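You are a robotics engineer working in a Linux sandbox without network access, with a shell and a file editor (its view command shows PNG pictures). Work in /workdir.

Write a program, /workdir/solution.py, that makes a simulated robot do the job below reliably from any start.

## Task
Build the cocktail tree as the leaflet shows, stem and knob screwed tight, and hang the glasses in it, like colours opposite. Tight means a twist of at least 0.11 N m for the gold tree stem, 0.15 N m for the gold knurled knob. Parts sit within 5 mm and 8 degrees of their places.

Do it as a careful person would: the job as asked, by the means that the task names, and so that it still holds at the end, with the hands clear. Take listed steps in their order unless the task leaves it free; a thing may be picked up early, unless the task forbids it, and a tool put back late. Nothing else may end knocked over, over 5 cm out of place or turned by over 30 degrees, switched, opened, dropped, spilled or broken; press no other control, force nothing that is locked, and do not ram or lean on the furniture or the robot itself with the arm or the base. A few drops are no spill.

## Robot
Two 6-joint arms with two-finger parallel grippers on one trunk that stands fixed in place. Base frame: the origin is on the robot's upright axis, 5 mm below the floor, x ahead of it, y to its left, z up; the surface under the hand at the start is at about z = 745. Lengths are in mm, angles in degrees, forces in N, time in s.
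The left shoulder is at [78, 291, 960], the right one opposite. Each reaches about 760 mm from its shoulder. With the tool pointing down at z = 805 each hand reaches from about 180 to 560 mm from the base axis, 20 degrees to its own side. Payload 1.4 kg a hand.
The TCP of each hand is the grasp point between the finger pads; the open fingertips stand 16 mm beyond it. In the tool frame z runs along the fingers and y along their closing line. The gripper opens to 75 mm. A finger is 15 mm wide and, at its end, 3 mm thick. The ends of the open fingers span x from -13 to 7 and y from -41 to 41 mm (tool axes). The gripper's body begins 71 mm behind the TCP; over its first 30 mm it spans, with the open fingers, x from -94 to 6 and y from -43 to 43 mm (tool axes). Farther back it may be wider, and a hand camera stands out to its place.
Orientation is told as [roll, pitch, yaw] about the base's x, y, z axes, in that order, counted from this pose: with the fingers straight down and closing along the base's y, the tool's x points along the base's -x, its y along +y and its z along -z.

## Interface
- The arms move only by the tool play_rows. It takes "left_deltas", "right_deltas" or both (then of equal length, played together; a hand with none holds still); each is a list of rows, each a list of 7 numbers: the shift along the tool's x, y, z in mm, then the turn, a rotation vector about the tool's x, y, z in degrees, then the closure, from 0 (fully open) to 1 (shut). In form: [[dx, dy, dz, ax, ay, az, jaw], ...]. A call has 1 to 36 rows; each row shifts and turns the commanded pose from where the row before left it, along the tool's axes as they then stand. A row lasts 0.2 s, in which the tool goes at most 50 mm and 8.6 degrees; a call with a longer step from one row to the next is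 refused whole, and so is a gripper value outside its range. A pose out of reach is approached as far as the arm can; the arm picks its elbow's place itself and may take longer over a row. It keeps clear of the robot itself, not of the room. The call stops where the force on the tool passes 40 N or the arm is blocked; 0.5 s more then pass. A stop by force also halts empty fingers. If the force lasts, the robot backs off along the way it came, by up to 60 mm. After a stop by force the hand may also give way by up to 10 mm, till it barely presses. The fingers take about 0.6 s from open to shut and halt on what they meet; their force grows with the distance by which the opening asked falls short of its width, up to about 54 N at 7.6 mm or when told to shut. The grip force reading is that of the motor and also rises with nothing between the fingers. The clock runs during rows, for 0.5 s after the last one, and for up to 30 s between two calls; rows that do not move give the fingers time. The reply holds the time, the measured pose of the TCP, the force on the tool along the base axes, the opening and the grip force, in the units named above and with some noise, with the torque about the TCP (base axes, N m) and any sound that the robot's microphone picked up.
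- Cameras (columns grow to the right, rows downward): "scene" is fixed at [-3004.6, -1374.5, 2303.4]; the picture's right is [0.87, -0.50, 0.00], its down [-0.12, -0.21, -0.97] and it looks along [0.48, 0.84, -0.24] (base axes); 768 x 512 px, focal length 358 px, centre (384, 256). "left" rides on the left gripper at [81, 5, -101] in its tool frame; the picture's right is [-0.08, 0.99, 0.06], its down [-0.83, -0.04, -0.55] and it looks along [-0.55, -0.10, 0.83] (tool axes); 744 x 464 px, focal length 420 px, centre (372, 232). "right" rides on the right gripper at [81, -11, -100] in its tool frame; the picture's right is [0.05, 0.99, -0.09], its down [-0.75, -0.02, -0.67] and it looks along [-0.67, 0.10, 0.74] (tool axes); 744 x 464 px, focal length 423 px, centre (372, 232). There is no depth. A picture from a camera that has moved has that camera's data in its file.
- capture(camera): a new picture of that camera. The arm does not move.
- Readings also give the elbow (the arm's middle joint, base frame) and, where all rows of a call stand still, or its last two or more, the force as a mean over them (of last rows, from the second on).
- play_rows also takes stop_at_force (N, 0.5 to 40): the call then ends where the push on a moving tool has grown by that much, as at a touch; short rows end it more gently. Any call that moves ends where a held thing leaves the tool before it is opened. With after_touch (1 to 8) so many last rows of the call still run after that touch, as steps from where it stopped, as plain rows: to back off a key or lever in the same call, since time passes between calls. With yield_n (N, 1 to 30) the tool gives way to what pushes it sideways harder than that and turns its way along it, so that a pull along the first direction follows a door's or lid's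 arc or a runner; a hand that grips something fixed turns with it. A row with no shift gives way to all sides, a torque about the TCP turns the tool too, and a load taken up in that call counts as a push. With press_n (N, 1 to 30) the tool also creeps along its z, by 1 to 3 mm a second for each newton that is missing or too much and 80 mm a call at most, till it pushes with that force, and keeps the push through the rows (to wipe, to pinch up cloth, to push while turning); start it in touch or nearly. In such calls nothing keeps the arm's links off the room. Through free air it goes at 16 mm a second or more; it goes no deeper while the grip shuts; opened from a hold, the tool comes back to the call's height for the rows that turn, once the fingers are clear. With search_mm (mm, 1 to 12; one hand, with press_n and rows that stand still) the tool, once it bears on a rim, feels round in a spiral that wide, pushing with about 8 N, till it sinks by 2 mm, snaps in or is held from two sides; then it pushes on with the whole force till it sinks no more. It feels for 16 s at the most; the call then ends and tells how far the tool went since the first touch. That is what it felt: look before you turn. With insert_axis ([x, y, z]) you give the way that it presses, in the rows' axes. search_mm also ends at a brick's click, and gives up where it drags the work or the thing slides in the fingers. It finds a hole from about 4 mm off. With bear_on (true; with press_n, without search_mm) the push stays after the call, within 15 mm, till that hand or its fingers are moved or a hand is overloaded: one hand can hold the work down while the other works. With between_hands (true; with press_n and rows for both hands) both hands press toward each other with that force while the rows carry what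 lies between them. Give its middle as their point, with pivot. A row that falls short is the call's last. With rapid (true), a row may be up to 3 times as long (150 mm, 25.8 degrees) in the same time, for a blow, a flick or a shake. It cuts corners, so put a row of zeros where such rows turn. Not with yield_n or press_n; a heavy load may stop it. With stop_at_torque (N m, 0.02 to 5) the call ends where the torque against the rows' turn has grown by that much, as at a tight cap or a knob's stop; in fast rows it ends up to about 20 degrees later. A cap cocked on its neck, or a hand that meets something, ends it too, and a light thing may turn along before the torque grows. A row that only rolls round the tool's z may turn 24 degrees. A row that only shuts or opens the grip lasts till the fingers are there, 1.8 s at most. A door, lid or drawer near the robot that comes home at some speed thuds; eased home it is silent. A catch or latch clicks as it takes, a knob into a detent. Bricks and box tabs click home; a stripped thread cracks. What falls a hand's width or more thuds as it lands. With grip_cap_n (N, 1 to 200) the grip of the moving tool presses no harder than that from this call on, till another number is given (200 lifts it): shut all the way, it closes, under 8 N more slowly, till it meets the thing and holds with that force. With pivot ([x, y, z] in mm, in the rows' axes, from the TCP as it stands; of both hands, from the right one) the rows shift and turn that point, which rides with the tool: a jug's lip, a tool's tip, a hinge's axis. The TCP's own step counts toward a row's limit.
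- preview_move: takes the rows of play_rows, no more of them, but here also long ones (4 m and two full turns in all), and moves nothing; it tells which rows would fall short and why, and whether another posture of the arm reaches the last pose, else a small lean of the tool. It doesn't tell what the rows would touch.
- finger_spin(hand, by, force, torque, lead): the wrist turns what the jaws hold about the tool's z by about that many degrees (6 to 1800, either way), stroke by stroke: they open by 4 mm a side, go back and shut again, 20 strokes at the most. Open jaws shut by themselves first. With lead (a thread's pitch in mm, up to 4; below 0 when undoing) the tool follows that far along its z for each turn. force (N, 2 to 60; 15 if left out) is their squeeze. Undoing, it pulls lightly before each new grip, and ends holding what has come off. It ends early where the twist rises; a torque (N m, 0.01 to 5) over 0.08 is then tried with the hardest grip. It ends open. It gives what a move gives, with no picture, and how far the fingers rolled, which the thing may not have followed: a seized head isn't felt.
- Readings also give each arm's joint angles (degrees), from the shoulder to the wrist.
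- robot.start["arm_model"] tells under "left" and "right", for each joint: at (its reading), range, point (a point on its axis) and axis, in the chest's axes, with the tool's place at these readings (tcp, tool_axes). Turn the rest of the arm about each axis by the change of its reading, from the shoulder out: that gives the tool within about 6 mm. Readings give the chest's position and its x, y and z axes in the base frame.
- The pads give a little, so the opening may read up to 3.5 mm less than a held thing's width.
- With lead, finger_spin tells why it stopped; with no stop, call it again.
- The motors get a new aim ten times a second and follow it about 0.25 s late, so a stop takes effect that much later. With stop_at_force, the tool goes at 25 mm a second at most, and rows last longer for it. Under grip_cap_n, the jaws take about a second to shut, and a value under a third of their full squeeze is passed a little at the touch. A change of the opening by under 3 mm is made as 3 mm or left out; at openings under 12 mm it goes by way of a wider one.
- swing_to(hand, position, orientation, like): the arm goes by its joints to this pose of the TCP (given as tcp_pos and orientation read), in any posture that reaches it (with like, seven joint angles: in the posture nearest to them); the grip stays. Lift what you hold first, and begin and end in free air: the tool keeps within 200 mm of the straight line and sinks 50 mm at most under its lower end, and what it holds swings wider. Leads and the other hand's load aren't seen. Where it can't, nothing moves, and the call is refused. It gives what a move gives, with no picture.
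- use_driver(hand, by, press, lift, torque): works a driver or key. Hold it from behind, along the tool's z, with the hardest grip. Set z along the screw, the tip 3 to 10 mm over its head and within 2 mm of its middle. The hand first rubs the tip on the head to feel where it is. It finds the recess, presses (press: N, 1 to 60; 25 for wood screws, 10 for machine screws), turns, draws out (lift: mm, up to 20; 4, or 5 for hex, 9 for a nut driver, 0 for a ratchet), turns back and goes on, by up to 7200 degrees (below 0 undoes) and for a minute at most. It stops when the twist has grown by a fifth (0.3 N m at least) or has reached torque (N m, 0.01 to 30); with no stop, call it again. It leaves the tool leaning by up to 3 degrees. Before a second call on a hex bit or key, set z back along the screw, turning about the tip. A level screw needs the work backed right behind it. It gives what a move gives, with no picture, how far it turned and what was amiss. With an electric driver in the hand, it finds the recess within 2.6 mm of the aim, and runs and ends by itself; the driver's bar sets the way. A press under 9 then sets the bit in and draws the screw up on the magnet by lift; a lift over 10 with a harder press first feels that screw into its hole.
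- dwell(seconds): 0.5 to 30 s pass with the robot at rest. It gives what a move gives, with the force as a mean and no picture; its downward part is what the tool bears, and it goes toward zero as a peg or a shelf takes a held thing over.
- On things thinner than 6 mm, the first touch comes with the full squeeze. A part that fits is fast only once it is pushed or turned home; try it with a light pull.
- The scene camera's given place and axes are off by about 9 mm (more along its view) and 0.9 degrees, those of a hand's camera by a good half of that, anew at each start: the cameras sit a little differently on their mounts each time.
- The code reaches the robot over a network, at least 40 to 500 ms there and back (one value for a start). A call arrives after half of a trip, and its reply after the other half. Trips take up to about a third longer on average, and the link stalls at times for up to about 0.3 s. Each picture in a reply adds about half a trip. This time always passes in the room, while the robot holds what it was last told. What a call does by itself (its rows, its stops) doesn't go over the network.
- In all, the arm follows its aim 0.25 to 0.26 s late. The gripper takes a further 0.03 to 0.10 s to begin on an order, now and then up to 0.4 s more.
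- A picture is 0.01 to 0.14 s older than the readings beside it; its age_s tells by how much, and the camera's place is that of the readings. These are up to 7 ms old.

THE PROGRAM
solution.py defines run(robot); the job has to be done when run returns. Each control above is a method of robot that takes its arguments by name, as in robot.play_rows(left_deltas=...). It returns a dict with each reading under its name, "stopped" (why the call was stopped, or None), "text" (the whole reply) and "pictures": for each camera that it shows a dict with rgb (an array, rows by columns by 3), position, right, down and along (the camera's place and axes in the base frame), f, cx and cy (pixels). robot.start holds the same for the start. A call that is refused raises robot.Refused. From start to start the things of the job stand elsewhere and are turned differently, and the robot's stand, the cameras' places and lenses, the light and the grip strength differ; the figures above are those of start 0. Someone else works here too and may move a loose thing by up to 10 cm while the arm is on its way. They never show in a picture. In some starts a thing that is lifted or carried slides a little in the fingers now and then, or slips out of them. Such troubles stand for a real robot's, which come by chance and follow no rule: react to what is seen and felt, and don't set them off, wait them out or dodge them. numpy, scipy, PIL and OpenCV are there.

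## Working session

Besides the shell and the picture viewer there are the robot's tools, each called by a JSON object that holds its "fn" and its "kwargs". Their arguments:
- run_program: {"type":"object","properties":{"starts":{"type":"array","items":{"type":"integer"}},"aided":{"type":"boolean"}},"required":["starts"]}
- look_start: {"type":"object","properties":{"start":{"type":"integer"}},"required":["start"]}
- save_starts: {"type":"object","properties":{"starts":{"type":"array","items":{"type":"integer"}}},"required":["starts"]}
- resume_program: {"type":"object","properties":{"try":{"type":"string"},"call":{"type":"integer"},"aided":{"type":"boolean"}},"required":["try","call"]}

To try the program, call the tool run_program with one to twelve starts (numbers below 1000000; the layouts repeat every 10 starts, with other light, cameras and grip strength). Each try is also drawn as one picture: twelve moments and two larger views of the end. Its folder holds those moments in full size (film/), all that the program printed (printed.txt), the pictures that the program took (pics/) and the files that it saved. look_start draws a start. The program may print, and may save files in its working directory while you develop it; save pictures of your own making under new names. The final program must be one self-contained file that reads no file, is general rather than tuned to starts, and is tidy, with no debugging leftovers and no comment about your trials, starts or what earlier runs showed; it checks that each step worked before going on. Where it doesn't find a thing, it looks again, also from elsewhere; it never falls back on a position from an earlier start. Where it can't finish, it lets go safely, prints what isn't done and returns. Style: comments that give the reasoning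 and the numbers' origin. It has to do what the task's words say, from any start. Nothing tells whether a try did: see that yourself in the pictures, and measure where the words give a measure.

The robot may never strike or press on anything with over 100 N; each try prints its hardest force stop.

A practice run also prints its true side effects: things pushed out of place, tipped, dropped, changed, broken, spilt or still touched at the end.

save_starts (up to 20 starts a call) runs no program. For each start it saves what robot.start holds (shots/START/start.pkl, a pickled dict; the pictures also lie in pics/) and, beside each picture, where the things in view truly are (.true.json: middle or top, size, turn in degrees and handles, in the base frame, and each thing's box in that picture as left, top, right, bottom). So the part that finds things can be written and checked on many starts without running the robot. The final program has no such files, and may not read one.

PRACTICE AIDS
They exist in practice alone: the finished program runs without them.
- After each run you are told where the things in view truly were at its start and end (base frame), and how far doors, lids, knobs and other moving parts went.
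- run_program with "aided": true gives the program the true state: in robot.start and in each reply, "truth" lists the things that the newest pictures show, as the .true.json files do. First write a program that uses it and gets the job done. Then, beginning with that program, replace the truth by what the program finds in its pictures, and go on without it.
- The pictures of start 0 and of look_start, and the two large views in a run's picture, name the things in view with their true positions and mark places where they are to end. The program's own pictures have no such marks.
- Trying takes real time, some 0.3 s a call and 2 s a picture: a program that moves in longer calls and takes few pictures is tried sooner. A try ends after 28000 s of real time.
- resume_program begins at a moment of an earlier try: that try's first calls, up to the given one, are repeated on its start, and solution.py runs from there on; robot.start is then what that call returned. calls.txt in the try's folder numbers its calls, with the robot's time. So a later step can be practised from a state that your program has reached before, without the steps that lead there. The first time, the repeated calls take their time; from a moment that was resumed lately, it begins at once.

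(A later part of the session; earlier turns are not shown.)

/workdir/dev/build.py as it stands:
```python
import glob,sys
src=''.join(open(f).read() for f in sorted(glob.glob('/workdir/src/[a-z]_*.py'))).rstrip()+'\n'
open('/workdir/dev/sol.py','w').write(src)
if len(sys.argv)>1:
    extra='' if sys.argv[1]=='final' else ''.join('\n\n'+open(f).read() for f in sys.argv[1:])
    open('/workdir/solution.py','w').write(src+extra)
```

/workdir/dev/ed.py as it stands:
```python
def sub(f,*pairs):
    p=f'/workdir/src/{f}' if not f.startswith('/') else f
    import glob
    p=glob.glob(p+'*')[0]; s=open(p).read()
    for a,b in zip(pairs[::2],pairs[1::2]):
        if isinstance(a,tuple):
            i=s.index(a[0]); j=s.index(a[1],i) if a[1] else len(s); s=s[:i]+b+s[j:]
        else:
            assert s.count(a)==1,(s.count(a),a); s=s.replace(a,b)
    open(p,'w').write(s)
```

```bash
cd /workdir; sed -n 330,581p src/j_build.py
```

```text
            if height > entered:
                self.freely(arm, [shifted(arm.aim, out * radius) for out in circle(10)] + [arm.aim])
                height = self.height_over(arm.held, slot)
        if height > entered:
            return False
        for push in range(4):
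            if height < seated + 1.2 and (push or entry - seated < 9):
                return True
            if push:  # rocking frees a part that has wedged
                at = inv(arm.T) @ arm.held.T
                self.freely(arm, [arm.aim @ at @ pose(rot(2.5 * axis)) @ inv(at) for axis in circle(4)] + [arm.aim])
            height = sink(7 if push else min(height - seated + 6, 24))
        return height < seated + 2

    def enter(self, slot, thing, lift=0.0):
        """From now on counts the thing as a part of the tree."""
        parent, local = self.seat(slot)
        if thing.parent in self.arms:
            thing.parent.held = None
        elif thing.kind is HUB:
            local = pose(inv(parent.T) @ thing.T, local[:3, 3])
        self.world.attach(thing, parent, shifted(local, Z * lift), spread(2, (3, 3, 6)))
        self.tree[slot] = thing

    def disown(self, slot):
        """Takes what is in a slot for a loose part again."""
        thing = self.tree.pop(slot)
        thing.seated = False
        self.world.attach(thing, self.world.table, inv(self.world.table.T) @ thing.T, spread(3, 4))

    def verify(self, slot, since):
        """Makes sure, by two sightings after the first `since`, that a part sits in its slot."""
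        world, thing, (_, local) = self.world, self.tree[slot], self.seat(slot)
        for _ in range(4):
            fine = self.is_at(thing, slot)
            if len(thing.seen_from) >= since + 2 + (not fine):
                break
            self.look_anew(thing, elevations=(28, 38, 20, 50))
        if len(thing.seen_from) > since and fine:
            return world.pin(thing, local[:3, 3], {STEM: 0.1, HUB: 0.3, KNOB: 0.3}.get(thing.kind, 1.5))
        self.disown(slot)
        if len(thing.seen_from) == since:
            self.lost_at = thing.middle
            world.forget(thing)
        raise Trouble(f"the {thing.kind.name} does not sit in its place")

    def fit(self, slot, thing, entry, within):
        """Puts the hub, a branch or a glass into its slot."""
        if thing.parent not in self.arms and self.is_at(thing, slot):
            self.enter(slot, thing)
            return self.verify(slot, len(thing.seen_from))
        arm, _, tool = self.fetch(thing, lambda: [Stop(self.place_of(slot))], self.arms, "seat")
        watcher = self.insert(arm, slot, tool, entry, 0, within)
        since = len(thing.seen_from)
        self.enter(slot, thing)
        self.relax(arm)
        self.withdraw(arm, arm.opening)
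        for looker in filter(None, (arm, watcher)):
            self.look(looker)
        return self.verify(slot, since)

    # ---- screwing

    def over_axis(self, arm, T, rolls):
        """Tool poses that pinch T's origin from above at the rolls, leaning outward no more than the reach asks."""
        outward = unit((T[:3, 3] - arm.base) * [1, 1, 0])
        leans = np.array([rot(lean * np.cross(outward, Z)) for lean in np.arange(0, 14, 0.5)])
        R = leans @ np.array([rot(roll * Z) @ frame(-Z, -outward) for roll in rolls])[:, None]
        R = swing(Z, self.foot.T[:3, 2]) @ R
        tools = poses(R, T[:3, 3] - R @ SPIN_PINCH)
        fine = np.isfinite(reach_cost(arm.joints_for(tools)))
        if not fine.any(1).all():
            raise Trouble("the tree is too far away for screwing")
        return tools[np.arange(len(tools)), fine.argmax(1)]

    def roll_of(self, arm):
        inward = unit((arm.base - arm.T[:3, 3]) * [1, 1, 0])
        return np.arctan2(np.cross(inward, arm.T[:3, 0])[2], inward @ arm.T[:3, 0]) / DEG

    def stroke(self, arm, T, to, step, **options):
        roll = self.roll_of(arm)
        rolls = np.linspace(roll, to, 2 + int(abs(to - roll) / step))
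        return self.play(arm, list(Posture(arm, arm.joints_for(self.over_axis(arm, T, rolls))).tool), **options)

    def screw(self, slot, thing, screw):
        """Sets the stem or the knob on its thread, unless it stands there already, and screws it tight."""
        arm = self.screwer

        def pinch(lift):
            return self.place_of(slot) @ pose(p=Z * (screw.head + lift))

        if thing.parent not in self.arms and self.is_at(thing, slot, screw.thread + 2):
            arm.jaw = 1 - opening_for(screw.width + 10) / 75
            self.go(arm, self.hover(arm, self.over_axis(arm, pinch(3), [85])[0], back=BACK_OFF))
            self.look(arm)
            self.move(arm, self.over_axis(arm, pinch(3), [85])[0], 8, within=2)
        else:
            self.fetch(thing, lambda: [Stop(self.place_of(slot))], [arm], "spin")
            tool = self.aligned(arm, self.over_axis(arm, pinch(0), [85])[0], self.place_of(slot))
            arm.adrift = True  # the strokes need the commanded pose exactly
            self.insert(arm, slot, tool, screw.entry, screw.thread, 0.8)
            lift = apply(inv(pinch(0)) @ arm.T, SPIN_PINCH)[2]
            self.stroke(arm, pinch(lift - 3), -90, 7)  # the first half turn, with a light push, makes the thread catch
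        self.enter(slot, thing, screw.thread)
        try:
            tight = self.tighten(arm, pinch, screw)
            thing.local, since, arm.adrift = self.seat(slot)[1], len(thing.seen_from), True
            self.withdraw(arm, screw.width)
        except Trouble:
            self.disown(slot)
            raise
        self.jostle(4)
        self.look(arm)
        self.verify(slot, since)
        self.slack[thing.kind] = 0 if tight else self.slack[thing.kind] + 1
        if 0 < self.slack[thing.kind] < 3:
            self.disown(slot)
            raise Trouble(f"the {thing.kind.name} was not felt to get tight")

    def tighten(self, arm, pinch, screw):
        """Turns a screw by half a turn for each grip; returns whether it got tight."""
        grip, lag = screw.grip, np.zeros(3)
        for stroke in range(1, int(2 * screw.thread / screw.lead) + 9):
            axis = pinch(max(0.0, screw.thread - stroke * screw.lead / 2) + 1)
            self.open(arm, opening_for(screw.width + 10))
            for _ in range(3):
                self.stroke(arm, shifted(axis, lag), 90, 15, rapid=True)
                miss = axis[:3, 3] - apply(arm.T, SPIN_PINCH)
                lag += 0.5 * miss * (norm(miss) < 10)
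                if norm(miss) < 3:
                    break
            else:
                return False
            self.shut(arm, grip)
            if arm.opening < screw.width - 8:
                return False
            twist = self.run_down(arm, shifted(axis, lag), screw.tight + TWIST_MARGIN)
            if twist > TWIST_MARGIN:
                self.relax(arm)
                grip = min(200, 1.3 * grip)  # if it is not tight yet, the fingers have slipped
            if twist > screw.tight + TWIST_MARGIN:
                return True
        return False

    def run_down(self, arm, axis, enough):
        """One stroke. Returns the greatest twist, beyond the arm's idle one, that lasted for three readings."""
        roll, raised, most, begin = 90, [], 0, apply(arm.T, SPIN_PINCH)
        while roll > -88 and len(raised) < 15 and most <= enough:
            roll = max(roll - (2 if raised else 20), -90)
            self.stroke(arm, axis, roll, 7.5)
            excess = arm.twist - np.median(arm.idle_twists or [arm.twist])
            if norm(apply(arm.T, SPIN_PINCH) - begin) > 9:  # slipping pads roll off sideways
                break
            if excess > (0.05 if raised else 0.1):  # single readings scatter by 0.03 N m
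                raised.append(excess)
                most = max(most, sum(raised[-3:]) / 3)
            elif most > TWIST_MARGIN:  # the pads have begun to slip
                break
            else:
                raised = []
                arm.idle_twists.append(arm.twist)
        return most

    # ---- the job

    def due(self, free):
        """The next of the free slots in the leaflet's order, and the kinds that may go there."""
        name = free[0][0]
        if name not in ("branch", "glass"):
            return free[0], [kind for kind in KINDS if kind.name == name]
        # The far side comes first, while nothing is in the way.
        slot = max((s for s in free if s[0] == name),
                   key=lambda s: min(norm(self.place_of(s)[:3, 3] - arm.base) for arm in self.arms))
        if name == "branch":
            return slot, [BRANCH]
        hung = [((k - slot[1]) % 2 == 0, thing.kind) for (name, k), thing in self.tree.items() if name == "glass"]
        return slot, [kind for kind in GLASSES if all(opposite == (other is kind) for opposite, other in hung)]

    def find(self, kinds, in_hand):
        """Searches for whatever has newly gone missing, and in any case for the foot and a part of the kinds."""
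        world = self.world

        def at_hand():
            return world.loose(FOOT) and (in_hand or world.loose(*kinds))

        if not at_hand() or set(world.lacking()) - self.sought:
            self.survey(set(KINDS) - self.sought | {FOOT, *kinds}, self.lost_at)
            self.fence_in()
        self.lost_at, self.sought = None, {REST, *world.lacking()}
        if not at_hand():
            raise Trouble(f"the {kinds[0].name if world.loose(FOOT) else 'foot'} is nowhere to be seen")

    def next_step(self, free):
        """Does whatever is due next."""
        world, (slot, kinds) = self.world, self.due(free)
        held = next((arm.held for arm in self.arms if arm.held), None)
        if held and held.kind not in kinds:
            return self.set_aside(held)
        self.find(kinds, held)
        if slot[0] == "stem":
            self.choose_site()
            for thing in self.in_the_way():
                return self.set_aside(held or thing)
            if norm((self.site - self.foot.T[:3, 3])[:2]) > 15:
                return self.set_aside(held) if held else self.draw_foot()
        self.site = self.foot.T[:3, 3]
        world.reserved = [(self.site, 150)]
        thing = held or min(world.loose(*kinds), key=lambda t: world.remoteness(t) * (not self.is_at(t, slot)))
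        if thing.kind in SCREWS:
            return self.screw(slot, thing, SCREWS[thing.kind])
        return self.fit(slot, thing, *FITS[slot[0]])

    def build(self):
        """Works until the tree is done, or until too many steps in a row have not added to it."""
        steps = []
        while len(self.tree) < len(SLOTS) and steps.count(len(self.tree)) < PATIENCE:
            steps.append(len(self.tree))
            try:
                try:
                    self.next_step([slot for slot in SLOTS if slot not in self.tree])
                except NoWay as trouble:
                    self.make_way(trouble.thing)
            except Trouble as trouble:
                self.setback(trouble)
                steps += [len(self.tree)] * 3

    def setback(self, trouble):
        print(f"Setback: {trouble}.")
        self.call("dwell", seconds=2)  # time for emptied fingers to shut and for a fallen thing to come to rest
        slipped = [self.lost_load(arm) for arm in self.arms]
        if self.attempted is not None and not any(slipped):
            self.world.unlucky.append(self.attempted)

    def finish(self):
        """Lays down whatever is still held, takes the hands clear and tells what is not done."""
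        for arm, _ in itertools.product(self.arms, range(3)):
            try:
                if arm.held:
                    self.lay_down(arm)
                self.park(arm)
            except Trouble as trouble:
                self.setback(trouble)
        left = collections.Counter(name for name, k in SLOTS if (name, k) not in self.tree)
        faults = [f"the {kind.name} was not felt to get tight" for kind, count in self.slack.items() if count]
        faults += [f"{count} x {name} not in the tree" for name, count in left.items()]
        print("Not done: " + "; ".join(faults) + "." if faults else "The tree is built and the glasses hang in it.")


def run(robot):
    builder = Builder(robot)
    builder.build()
    builder.finish()
```

```bash
cd /workdir/dev; cat > e1.py <<'EOF'
from ed import sub
sub('i_', '''        for share, spot, yaw in itertools.product((0, 0.25, 0.5, 1), grid[np.argsort(cost)[:80]], (0, 45, -45, 90, -90)):
''', '''        spots = grid[np.argsort(cost)[:80]]
        for share, spot, yaw in itertools.product((0, 0.25, 0.5, 1), spots, (0, 45, -45, 90, -90)):
''')
EOF
python3 e1.py; python3 build.py; python3 smoke.py; cp devsol.py ../solution.py; cat ../solution.py; cat ../src/f_world.py | sed -n 1,260p
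```

```text
smoke 3
import sys; sys.path.insert(0,'/workdir/dev')
from har import *
alltrace()
def run(robot):
    limit(1500); drive(robot,most=7)
# ======================================================================================================
# The world: one Kalman filter over both arms' errors, the cameras' mounts and the things' poses
# ======================================================================================================

PLATE = Shape().add_piece(box((-80, 152), (-440, 440), (800, 885)), BLACK)  # carries the arms; from pictures
GOLD_GROUND = Shape().add_turned([(radius + 2, z) for radius, z in BOSS], GOLD)  # no gold edge shows against it
SLIPS = [pose(p=8 * Z) @ pose(rot(turn * Y), shift) @ pose(p=-8 * Z)  # first guesses at how a load moved in the pads
         for turn, shift in [(0, 8 * X), (0, -8 * X), (0, 8 * Z)] + [(turn, 0 * Z) for turn in (-40, -18, 18, 40)]]
MAP_X, MAP_Y = np.arange(0, 1200, 10), np.arange(-1200, 1200, 10)


def about_pads(local, shift, turn):
    """Covariance of a held thing's pose from how far it may slide and swivel at the pads, in the tool's axes."""
    lever = step_map(np.eye(3), local[:3, 3] - 5 * Z)
    return lever @ spread(shift, turn) @ lever.T


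class Thing:
    """Something with an estimated pose `local` in its parent: the table, a hand or another thing."""

    def __init__(self, kind, parent, local):
        self.kind, self.parent, self.local = kind, parent, local
        self.seen_from, self.tried_from, self.seen_in, self.misses, self.fit = [], [], -1, 0, None
        self.seated, self.share, self.strayed = False, 0.0, 0.0

    @property
    def T(self):
        return self.local if self.parent is None else self.parent.T @ self.local

    @property
    def middle(self):
        return apply(self.T, self.kind.shape.middle)

    @property
    def confirmed(self):
        """Seen at one place from two sides, which a figure on the leaflet would not be."""
        return len(self.seen_from) > 1 and norm(np.ptp(self.seen_from, axis=0)) > 60

    def locate(self, size):
        above, J = (np.eye(4), np.zeros((6, size))) if self.parent is None else self.parent.locate(size)
        T = above @ self.local
        J = step_map(np.eye(3), T[:3, 3] - above[:3, 3]) @ J
        own = step_map(above)
        if self.kind and self.kind.shape.is_round:
            own[3:] -= np.outer(T[:3, 2], T[:3, 2] @ own[3:])
        J[:, self.slots] += own
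        return T, J

    def correct(self, step):
        if self.kind and self.kind.shape.is_round:  # nothing can be known of a turn about its own axis
            step = step - np.r_[0, 0, 0, self.local[:3, 2] * (self.local[:3, 2] @ step[3:])]
        self.local = nudged(self.local, step)


class World:
    def __init__(self, arms):
        self.arms, self.nodes, self.things, self.P, self.pictures = arms, [], [], np.zeros((0, 0)), 0
        self.table = self.enter(Thing(None, None, pose(p=(0, 0, 742))), spread((0, 0, 10), 0))
        for arm in arms:
            self.enter(arm, np.diag(np.r_[ERROR_SPREAD, [0.5] * 3, [0.15] * 3] ** 2))
            arm.camera = self.enter(Thing(None, arm, arm.told_mount), spread(5, 0.35))
        self.white, self.not_white = np.zeros((2, len(MAP_X), len(MAP_Y)))
        self.fence = np.zeros((0, 3))  # lines on the table beyond which the arms keep high
        self.reserved = []  # (centre, radius) of places on the table where nothing is to be left
        self.unlucky = []  # tool poses at which something went wrong

    # ---- the filter

    def enter(self, node, covariance):
        node.slots = len(self.P) + np.arange(len(covariance))
        self.P = np.pad(self.P, (0, len(covariance)))
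        self.nodes.append(node)
        self.loosen(node, covariance)
        return node

    def loosen(self, node, covariance):
        self.P[np.ix_(node.slots, node.slots)] += covariance

    def attach(self, thing, parent, local, covariance):
        """Gives a thing a new parent and pose, and forgets what was known of the old one."""
        thing.parent, thing.local, thing.misses = parent, local, 0
        self.P[thing.slots], self.P[:, thing.slots] = 0, 0
        self.loosen(thing, covariance)

    def shove(self, thing, by, doubt):
        thing.local = shifted(thing.local, by)
        self.loosen(thing, spread((doubt, doubt, 0), 0))

    def forget(self, thing):
        self.P = np.delete(np.delete(self.P, thing.slots, 0), thing.slots, 1)
        self.things.remove(thing)
        self.nodes.remove(thing)
        for node in self.nodes:
            node.slots = node.slots - 6 * (node.slots > thing.slots[0])

    def update(self, H, miss, noise, gate=np.inf):
        """Kalman update for `miss + H @ step = 0`. A miss counts less near the gate, and beyond it not at all."""
        S = H @ self.P @ H.T + noise
        surprise = miss @ np.linalg.solve(S, miss) / gate
        if surprise > 1:
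            return False
        S = S + noise * max(0, 3 * surprise - 1)
        gain = np.linalg.solve(S, H @ self.P).T
        self.P -= gain @ S @ gain.T
        self.P = (self.P + self.P.T) / 2
        for node in self.nodes:
            node.correct(-gain[node.slots] @ miss)
        return True

    def relative(self, viewer, node):
        """A node's pose in another's frame, and its derivative by the state."""
        (C, by_viewer), (T, J) = viewer.locate(len(self.P)), node.locate(len(self.P))
        return inv(C) @ T, step_map(C[:3, :3].T) @ (J - step_map(np.eye(3), T[:3, 3] - C[:3, 3]) @ by_viewer)

    def absorb(self, camera, node, shape, fit, gate=np.inf):
        M, J = self.relative(camera, node)
        step = step_between(fit.M, M)
        if shape.is_round:  # a turn about its own axis does not show
            step[3:] = rotvec(swing(fit.M[:3, 2], M[:3, 2]))
            J[3:] -= np.outer(M[:3, 2], M[:3, 2] @ J[3:])
        strength, axes = np.linalg.eigh(fit.information)
        root, axes = np.sqrt(strength[strength > 1e-4]), axes[:, strength > 1e-4].T
        A = axes * root[:, None]
        # Outlines are only so exact, least of all those of the refracting glasses and of the knob that mirrors the hub.
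        vague = shape.colours[0] in (PINK, PURPLE) or shape is KNOB.shape and node.seated
        inexact = (3.0 if vague else 1.0) ** 2 * spread(0.12, 0.2)
        inexact[:3, :3] += np.outer(M[:3, 3], M[:3, 3]) * inexact[0, 0] / 30 ** 2
        return self.update(A @ J, A @ step - axes @ fit.gradient / root, np.eye(len(A)) + A @ inexact @ A.T, gate)

    def settle(self, thing):
        """Tells the filter that a loose thing lies flat on the table, if it seems to."""
        for R, height in thing.kind.rests[:1 if thing.kind is BRANCH else None]:
            up = thing.local[:3, :3] @ R[2]
            if thing.kind.shape.is_round and abs(R[2, 2]) < 0.5:
                axis = thing.local[:3, 2]
                rows, miss = [np.r_[0, 0, 0, unit(np.cross(axis, Z))]], [(axis[2] - R[2, 2]) / DEG]
            else:
                rows, miss = [*np.eye(6)[3:5]], [*rotvec(swing(Z, up))[:2]]
            H = np.zeros((len(rows) + 1, len(self.P)))
            H[:, thing.slots] = [np.eye(6)[2], *rows]
            if self.update(H, np.r_[thing.local[2, 3] - height, miss], np.diag([0.3] + [0.2] * len(rows)) ** 2, 14):
                return True
        return False

    def pin(self, thing, position, play):
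        """Tells the filter that a thing's seat holds it upright at that position, within some play (mm and degrees)."""
        H = np.zeros((5, len(self.P)))
        H[:, thing.slots[:5]] = np.eye(5)
        miss = np.r_[thing.local[:3, 3] - position, rotvec(swing(Z, thing.local[:3, 2]))[:2]]
        self.update(H, miss, play ** 2 * np.eye(5))
        thing.seated = True

    # ---- what is known

    @property
    def height(self):
        return self.table.local[2, 3]

    def loose(self, *kinds):
        return [t for t in self.things if t.parent is self.table and t.confirmed and (not kinds or t.kind in kinds)]

    def nearest_arm(self, point):
        return min(self.arms, key=lambda arm: norm(point - arm.base))

    def remoteness(self, thing):
        return norm(thing.middle - self.nearest_arm(thing.middle).base)

    def lacking(self):
        """The kinds of which not every piece is accounted for."""
        sure = [t.kind for t in self.things if t.confirmed and (t.parent is not self.table or not t.misses)]
        return [kind for kind in KINDS if sure.count(kind) < kind.count]

    def table_margin(self, points, wary=True):
        """How far inside the white table top the points lie. A white patch beside the table may stretch its hull
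        out over the floor, so a wary answer leaves out all dark cells that are joined to the outside."""
        top = cv2.morphologyEx((self.white > self.not_white).astype(np.uint8), cv2.MORPH_OPEN, np.ones((3, 3)))
        count, labels, stats, _ = cv2.connectedComponentsWithStats(top)
        if count < 2:
            return np.zeros(len(points))
        cells = cv2.findNonZero((labels == 1 + stats[1:, cv2.CC_STAT_AREA].argmax()).astype(np.uint8))
        top = cv2.fillConvexPoly(np.zeros_like(top), cv2.convexHull(cells), 1) > 0
        if wary:
            top = ndimage.binary_fill_holes(top & (self.white >= self.not_white))
        margin = 10 * (ndimage.distance_transform_edt(top) - ndimage.distance_transform_edt(~top)) - 5
        return ndimage.map_coordinates(margin, (points[:, :2] - [MAP_X[0], MAP_Y[0]]).T / 10, order=1, mode="nearest")

    # ---- taking in a picture

    def see(self, arm, data):
        self.pictures += 1
        arm.read = camera_pose(data) @ inv(arm.told_mount)  # the same reading, with more digits
        # What the error model leaves over (about 0.5 mm and 0.15 degrees) is remembered only for nearby postures.
        q = arm.joints(arm.read)
        memory, wobble = np.exp(-0.05 - norm(q - arm.pictured_at) / 50), arm.slots[-6:]
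        arm.wobble, arm.pictured_at = arm.wobble * memory, q
        self.P[wobble] *= memory
        self.P[:, wobble] *= memory
        self.P[np.ix_(wobble, wobble)] += (1 - memory ** 2) * spread(0.6, 0.15)
        view = View(self, arm, Picture(data, arm.whites))
        # The black fingers show as 30 to 80. A camera that shows them pale loses the glasses and the table's edge.
        arm.dazzled = bool(np.median(view.picture.bright[view.picture.paint(view.bodies([])[:1]) > 0]) > 110)
        view.fit_fingers()
        order = sorted(self.things, key=lambda t: (t is not arm.held, not t.confirmed, KINDS.index(t.kind)))
        # A thing that does not fit at first gets a second chance once the others have pinned the camera down.
        for thing in [t for t in order if view.track(t, t is arm.held) is False]:
            if thing is arm.held or view.track(thing, True) is False:
                thing.misses += not arm.dazzled
        if not arm.dazzled:
            view.map_table()
        for thing in order:
            if thing.kind is BRANCH and thing.parent is self.table and thing.seen_in == self.pictures:
                view.challenge(thing)
        view.discover()
        for thing in list(self.things):
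            if thing.parent is self.table and thing.kind is not FOOT and self.is_phantom(thing):
                self.forget(thing)
        return view

    def is_phantom(self, thing):
        """Whether a thing has been missed too often, or would have to lie inside the foot or the rest."""
        points = apply(thing.T, thing.kind.skin)
        return thing.misses > (2 if thing.confirmed else 0) or any(
            (other.kind.shape.distance(apply(inv(other.T), points)) < -1).mean() > 0.35
            for other in self.loose(FOOT, REST) if other is not thing and other.seen_in == self.pictures)


class View:
    """The work on one picture."""

    def __init__(self, world, arm, picture):
        self.world, self.arm, self.picture, self.camera = world, arm, picture, arm.camera
        self.hand = hand_shape(round(arm.opening, 1))
        self.robot = [(PLATE, np.eye(4))] + [b for a in world.arms if a is not arm for b in a.bodies()]

    def bodies(self, things):
        back = inv(self.camera.T)
        return [(self.hand, inv(self.camera.local))] + [(shape, back @ T) for shape, T in self.robot + [
            (t.kind.shape, t.T) for t in things]]

    def others(self, thing=None):
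        things, table = self.world.things, self.world.table
        return self.bodies([t for t in things if t is not thing and not (t.misses and t.parent is table)])

    def fit_fingers(self):
        """The fingers in the picture tell where the camera really sits on the hand."""
        if self.arm.held is None and len(self.camera.seen_from) < 8:
            M, J = self.world.relative(self.camera, self.arm)
            reaches = (5, 3, 2) if self.camera.seen_from else (45, 25, 12, 6, 3, 2)
            fit = Fit(self.picture, self.hand, M, J @ self.world.P @ J.T + spread(0.5, 0.1), reaches=reaches)
            if fit.support > 0.6 and self.world.absorb(self.camera, self.arm, self.hand, fit, 40):
                self.camera.seen_from.append(self.camera.T[:3, 3])

    def convincing(self, kind, fit, least):
        """Whether enough of a fitted outline is there, and filled with the right material."""
        if fit.support < least or fit.count < 14:
            return False
        outline = fit.outline
        pixels = (outline.pixels - 2.5 * outline.normal)[outline.outer & (outline.colour == kind.colour)]
        return len(pixels) < 10 or all(sample(maps[kind.colour], pixels[None]).mean() > share
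                                       for maps, share in ((self.picture.maps, 0.15), (self.picture.may_be, 0.33)))
```

{"fn": "run_program", "kwargs": {"starts": [107,132,136,138], "aided": true}}

```text
start 107: the program ran to its end; ended at 607 s after 235 calls; force stops 0; side effects: ct branch0 is still touched; picture: runs/051_start107/film.png
truly, at the start (base frame, mm): marble tree foot middle [544.0, 5.0, 754.0], turned -92.0 degrees; walnut hub middle [361.0, 21.0, 746.0], turned 5.0 degrees; gold tree branch middle [666.0, 444.0, 738.0], turned -1.0 degrees; purple cordial glass middle [466.0, -155.0, 770.0], turned 98.0 degrees; gold tree branch middle [338.0, 186.0, 738.0], turned -117.0 degrees; pink cordial glass middle [612.0, -177.0, 770.0], turned -82.0 degrees; gold tree branch middle [605.0, 212.0, 738.0], turned 9.0 degrees; purple cordial glass middle [352.0, -173.0, 770.0], turned -48.0 degrees; gold tree branch middle [389.0, 371.0, 738.0], turned 126.0 degrees; pink cordial glass middle [413.0, -387.0, 770.0], turned -43.0 degrees; gold tree stem middle [494.0, -246.0, 752.0], turned 55.0 degrees; gold knurled knob middle [352.0, -80.0, 745.0], turned -158.0 degrees; beech branch rest middle [509.0, 359.0, 745.0], turned -101.0 degrees
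truly, at the end (base frame, mm): marble tree foot middle [338.0, -26.0, 754.0], turned -105.0 degrees; walnut hub middle [281.0, -416.0, 746.0], turned -89.0 degrees; gold tree branch middle [328.0, 343.0, 761.0], turned 61.0 degrees; purple cordial glass middle [466.0, -155.0, 770.0], turned 98.0 degrees; gold tree branch middle [540.0, -392.0, 738.0], turned -119.0 degrees; pink cordial glass middle [612.0, -177.0, 770.0], turned -82.0 degrees; gold tree branch middle [662.0, -390.0, 738.0], turned -29.0 degrees; purple cordial glass middle [352.0, -173.0, 770.0], turned -48.0 degrees; gold tree branch middle [387.0, -475.0, 738.0], turned 1.0 degrees; pink cordial glass middle [467.0, -398.0, 770.0], turned -42.0 degrees; gold tree stem middle [494.0, -246.0, 752.0], turned 55.0 degrees; gold knurled knob middle [318.0, -301.0, 745.0], turned -89.0 degrees; beech branch rest middle [509.0, 359.0, 745.0], turned -101.0 degrees
121 Setback: the branch is not where it was.
187 Setback: the branch is not where it was.
206 Setback: the left hand was held up by something.
212 Setback: the left hand was held up by something.
219 Setback: the left hand was held up by something.
226 Setback: the left hand was held up by something.
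234 Setback: the left hand was held up by something.
[235] END 0 pics 55 cpu 241

start 132: the program ran to its end; ended at 1385 s after 767 calls; force stops 0; side effects: none; picture: runs/051_start132/film.png
truly, at the start (base frame, mm): marble tree foot middle [470.0, -25.0, 751.0], turned -103.0 degrees; walnut hub middle [544.0, -291.0, 743.0], turned -41.0 degrees; gold tree branch middle [406.0, 397.0, 751.0], turned -141.0 degrees; purple cordial glass middle [522.0, -203.0, 767.0], turned 15.0 degrees; gold tree branch middle [189.0, 94.0, 735.0], turned -99.0 degrees; pink cordial glass middle [524.0, -426.0, 767.0], turned 4.0 degrees; gold tree branch middle [250.0, -18.0, 735.0], turned -11.0 degrees; purple cordial glass middle [401.0, -278.0, 767.0], turned 27.0 degrees; gold tree branch middle [575.0, 164.0, 735.0], turned 54.0 degrees; pink cordial glass middle [334.0, -305.0, 767.0], turned -163.0 degrees; gold tree stem middle [224.0, -231.0, 749.0], turned 47.0 degrees; gold knurled knob middle [333.0, -131.0, 742.0], turned 74.0 degrees; beech branch rest middle [378.0, 304.0, 742.0], turned -97.0 degrees
truly, at the end (base frame, mm): marble tree foot middle [395.0, 48.0, 751.0], turned -94.0 degrees; walnut hub middle [394.0, 48.0, 894.0], turned -82.0 degrees; gold tree branch middle [404.0, -21.0, 902.0], turned -82.0 degrees; purple cordial glass middle [379.0, 148.0, 927.0], turned 26.0 degrees; gold tree branch middle [463.0, 58.0, 902.0], turned 8.0 degrees; pink cordial glass middle [294.0, 34.0, 927.0], turned 91.0 degrees; gold tree branch middle [384.0, 117.0, 902.0], turned 98.0 degrees; purple cordial glass middle [409.0, -52.0, 927.0], turned 110.0 degrees; gold tree branch middle [326.0, 39.0, 902.0], turned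 -172.0 degrees; pink cordial glass middle [494.0, 63.0, 927.0], turned 179.0 degrees; gold tree stem middle [395.0, 48.0, 839.0], turned 56.0 degrees; gold knurled knob middle [395.0, 48.0, 929.0], turned 76.0 degrees; beech branch rest middle [378.0, 304.0, 742.0], turned -97.0 degrees
229 Setback: the right arm was stopped on its way: stopped in row 4 (right hand): the held thing left the tool; the commanded pose is now the measured one.
289 Setback: the right arm was stopped on its way: stopped in row 6 (right hand): the held thing left the tool; the commanded pose is now the measured one.
622 Setback: the left arm was stopped on its way: stopped in row 6 (left hand): the held thing left the tool; the commanded pose is now the measured one.
The tree is built and the glasses hang in it.
[767] END 11 pics 153 cpu 95

start 136: the program ran to its end; ended at 1203 s after 678 calls; force stops 0; side effects: none; picture: runs/051_start136/film.png
truly, at the start (base frame, mm): marble tree foot middle [462.0, 269.0, 764.0], turned -70.0 degrees; walnut hub middle [290.0, 52.0, 757.0], turned -5.0 degrees; gold tree branch middle [334.0, 588.0, 763.0], turned -81.0 degrees; purple cordial glass middle [374.0, -109.0, 781.0], turned -23.0 degrees; gold tree branch middle [463.0, 723.0, 749.0], turned -135.0 degrees; pink cordial glass middle [584.0, 53.0, 781.0], turned -58.0 degrees; gold tree branch middle [536.0, 475.0, 749.0], turned 129.0 degrees; purple cordial glass middle [480.0, 65.0, 781.0], turned 163.0 degrees; gold tree branch middle [220.0, 491.0, 749.0], turned 180.0 degrees; pink cordial glass middle [466.0, -121.0, 781.0], turned -35.0 degrees; gold tree stem middle [270.0, 278.0, 763.0], turned 118.0 degrees; gold knurled knob middle [265.0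, 147.0, 755.0], turned -67.0 degrees; beech branch rest middle [380.0, 531.0, 756.0], turned -105.0 degrees
truly, at the end (base frame, mm): marble tree foot middle [462.0, 269.0, 764.0], turned -70.0 degrees; purple cordial glass middle [538.0, 335.0, 940.0], turned 18.0 degrees; gold tree branch middle [409.0, 224.0, 916.0], turned -139.0 degrees; purple cordial glass middle [386.0, 203.0, 941.0], turned 51.0 degrees; pink cordial glass middle [528.0, 193.0, 940.0], turned -39.0 degrees; beech branch rest middle [380.0, 531.0, 756.0], turned -105.0 degrees; wooden muddler middle [431.0, -648.0, 806.0], turned -84.0 degrees
The tree is built and the glasses hang in it.
[678] END 11 pics 133 cpu 102

start 138: the program ran to its end; ended at 2329 s after 1177 calls; force stops 0; side effects: none; picture: runs/051_start138/film.png
truly, at the start (base frame, mm): marble tree foot middle [664.0, 77.0, 769.0], turned -79.0 degrees; walnut hub middle [857.0, -114.0, 762.0], turned 60.0 degrees; gold tree branch middle [618.0, 423.0, 770.0], turned -150.0 degrees; purple cordial glass middle [693.0, -124.0, 786.0], turned -10.0 degrees; gold tree branch middle [766.0, 276.0, 754.0], turned 100.0 degrees; pink cordial glass middle [507.0, -111.0, 786.0], turned 68.0 degrees; gold tree branch middle [486.0, 217.0, 754.0], turned -88.0 degrees; purple cordial glass middle [834.0, -11.0, 786.0], turned 65.0 degrees; gold tree branch middle [659.0, 272.0, 770.0], turned 162.0 degrees; pink cordial glass middle [678.0, -272.0, 786.0], turned 55.0 degrees; gold tree stem middle [901.0, -301.0, 768.0], turned 142.0 degrees; gold knurled knob middle [488.0, 91.0, 760.0], turned -97.0 degrees; beech branch rest middle [624.0, 393.0, 761.0], turned -67.0 degrees
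truly, at the end (base frame, mm): marble tree foot middle [473.0, 190.0, 769.0], turned -34.0 degrees; walnut hub middle [473.0, 190.0, 912.0], turned 120.0 degrees; gold tree branch middle [413.0, 155.0, 921.0], turned -150.0 degrees; purple cordial glass middle [422.0, 277.0, 946.0], turned -53.0 degrees; gold tree branch middle [533.0, 225.0, 921.0], turned 30.0 degrees; pink cordial glass middle [561.0, 241.0, 945.0], turned -63.0 degrees; gold tree branch middle [438.0, 250.0, 921.0], turned 120.0 degrees; purple cordial glass middle [524.0, 104.0, 946.0], turned 108.0 degrees; gold tree branch middle [508.0, 130.0, 921.0], turned -60.0 degrees; pink cordial glass middle [386.0, 140.0, 946.0], turned -63.0 degrees; gold tree stem middle [473.0, 190.0, 857.0], turned -86.0 degrees; gold knurled knob middle [473.0, 190.0, 948.0], turned 139.0 degrees
456 Setback: the right hand was held up by something.
The tree is built and the glasses hang in it.
[1177] END 11 pics 245 cpu 338
```

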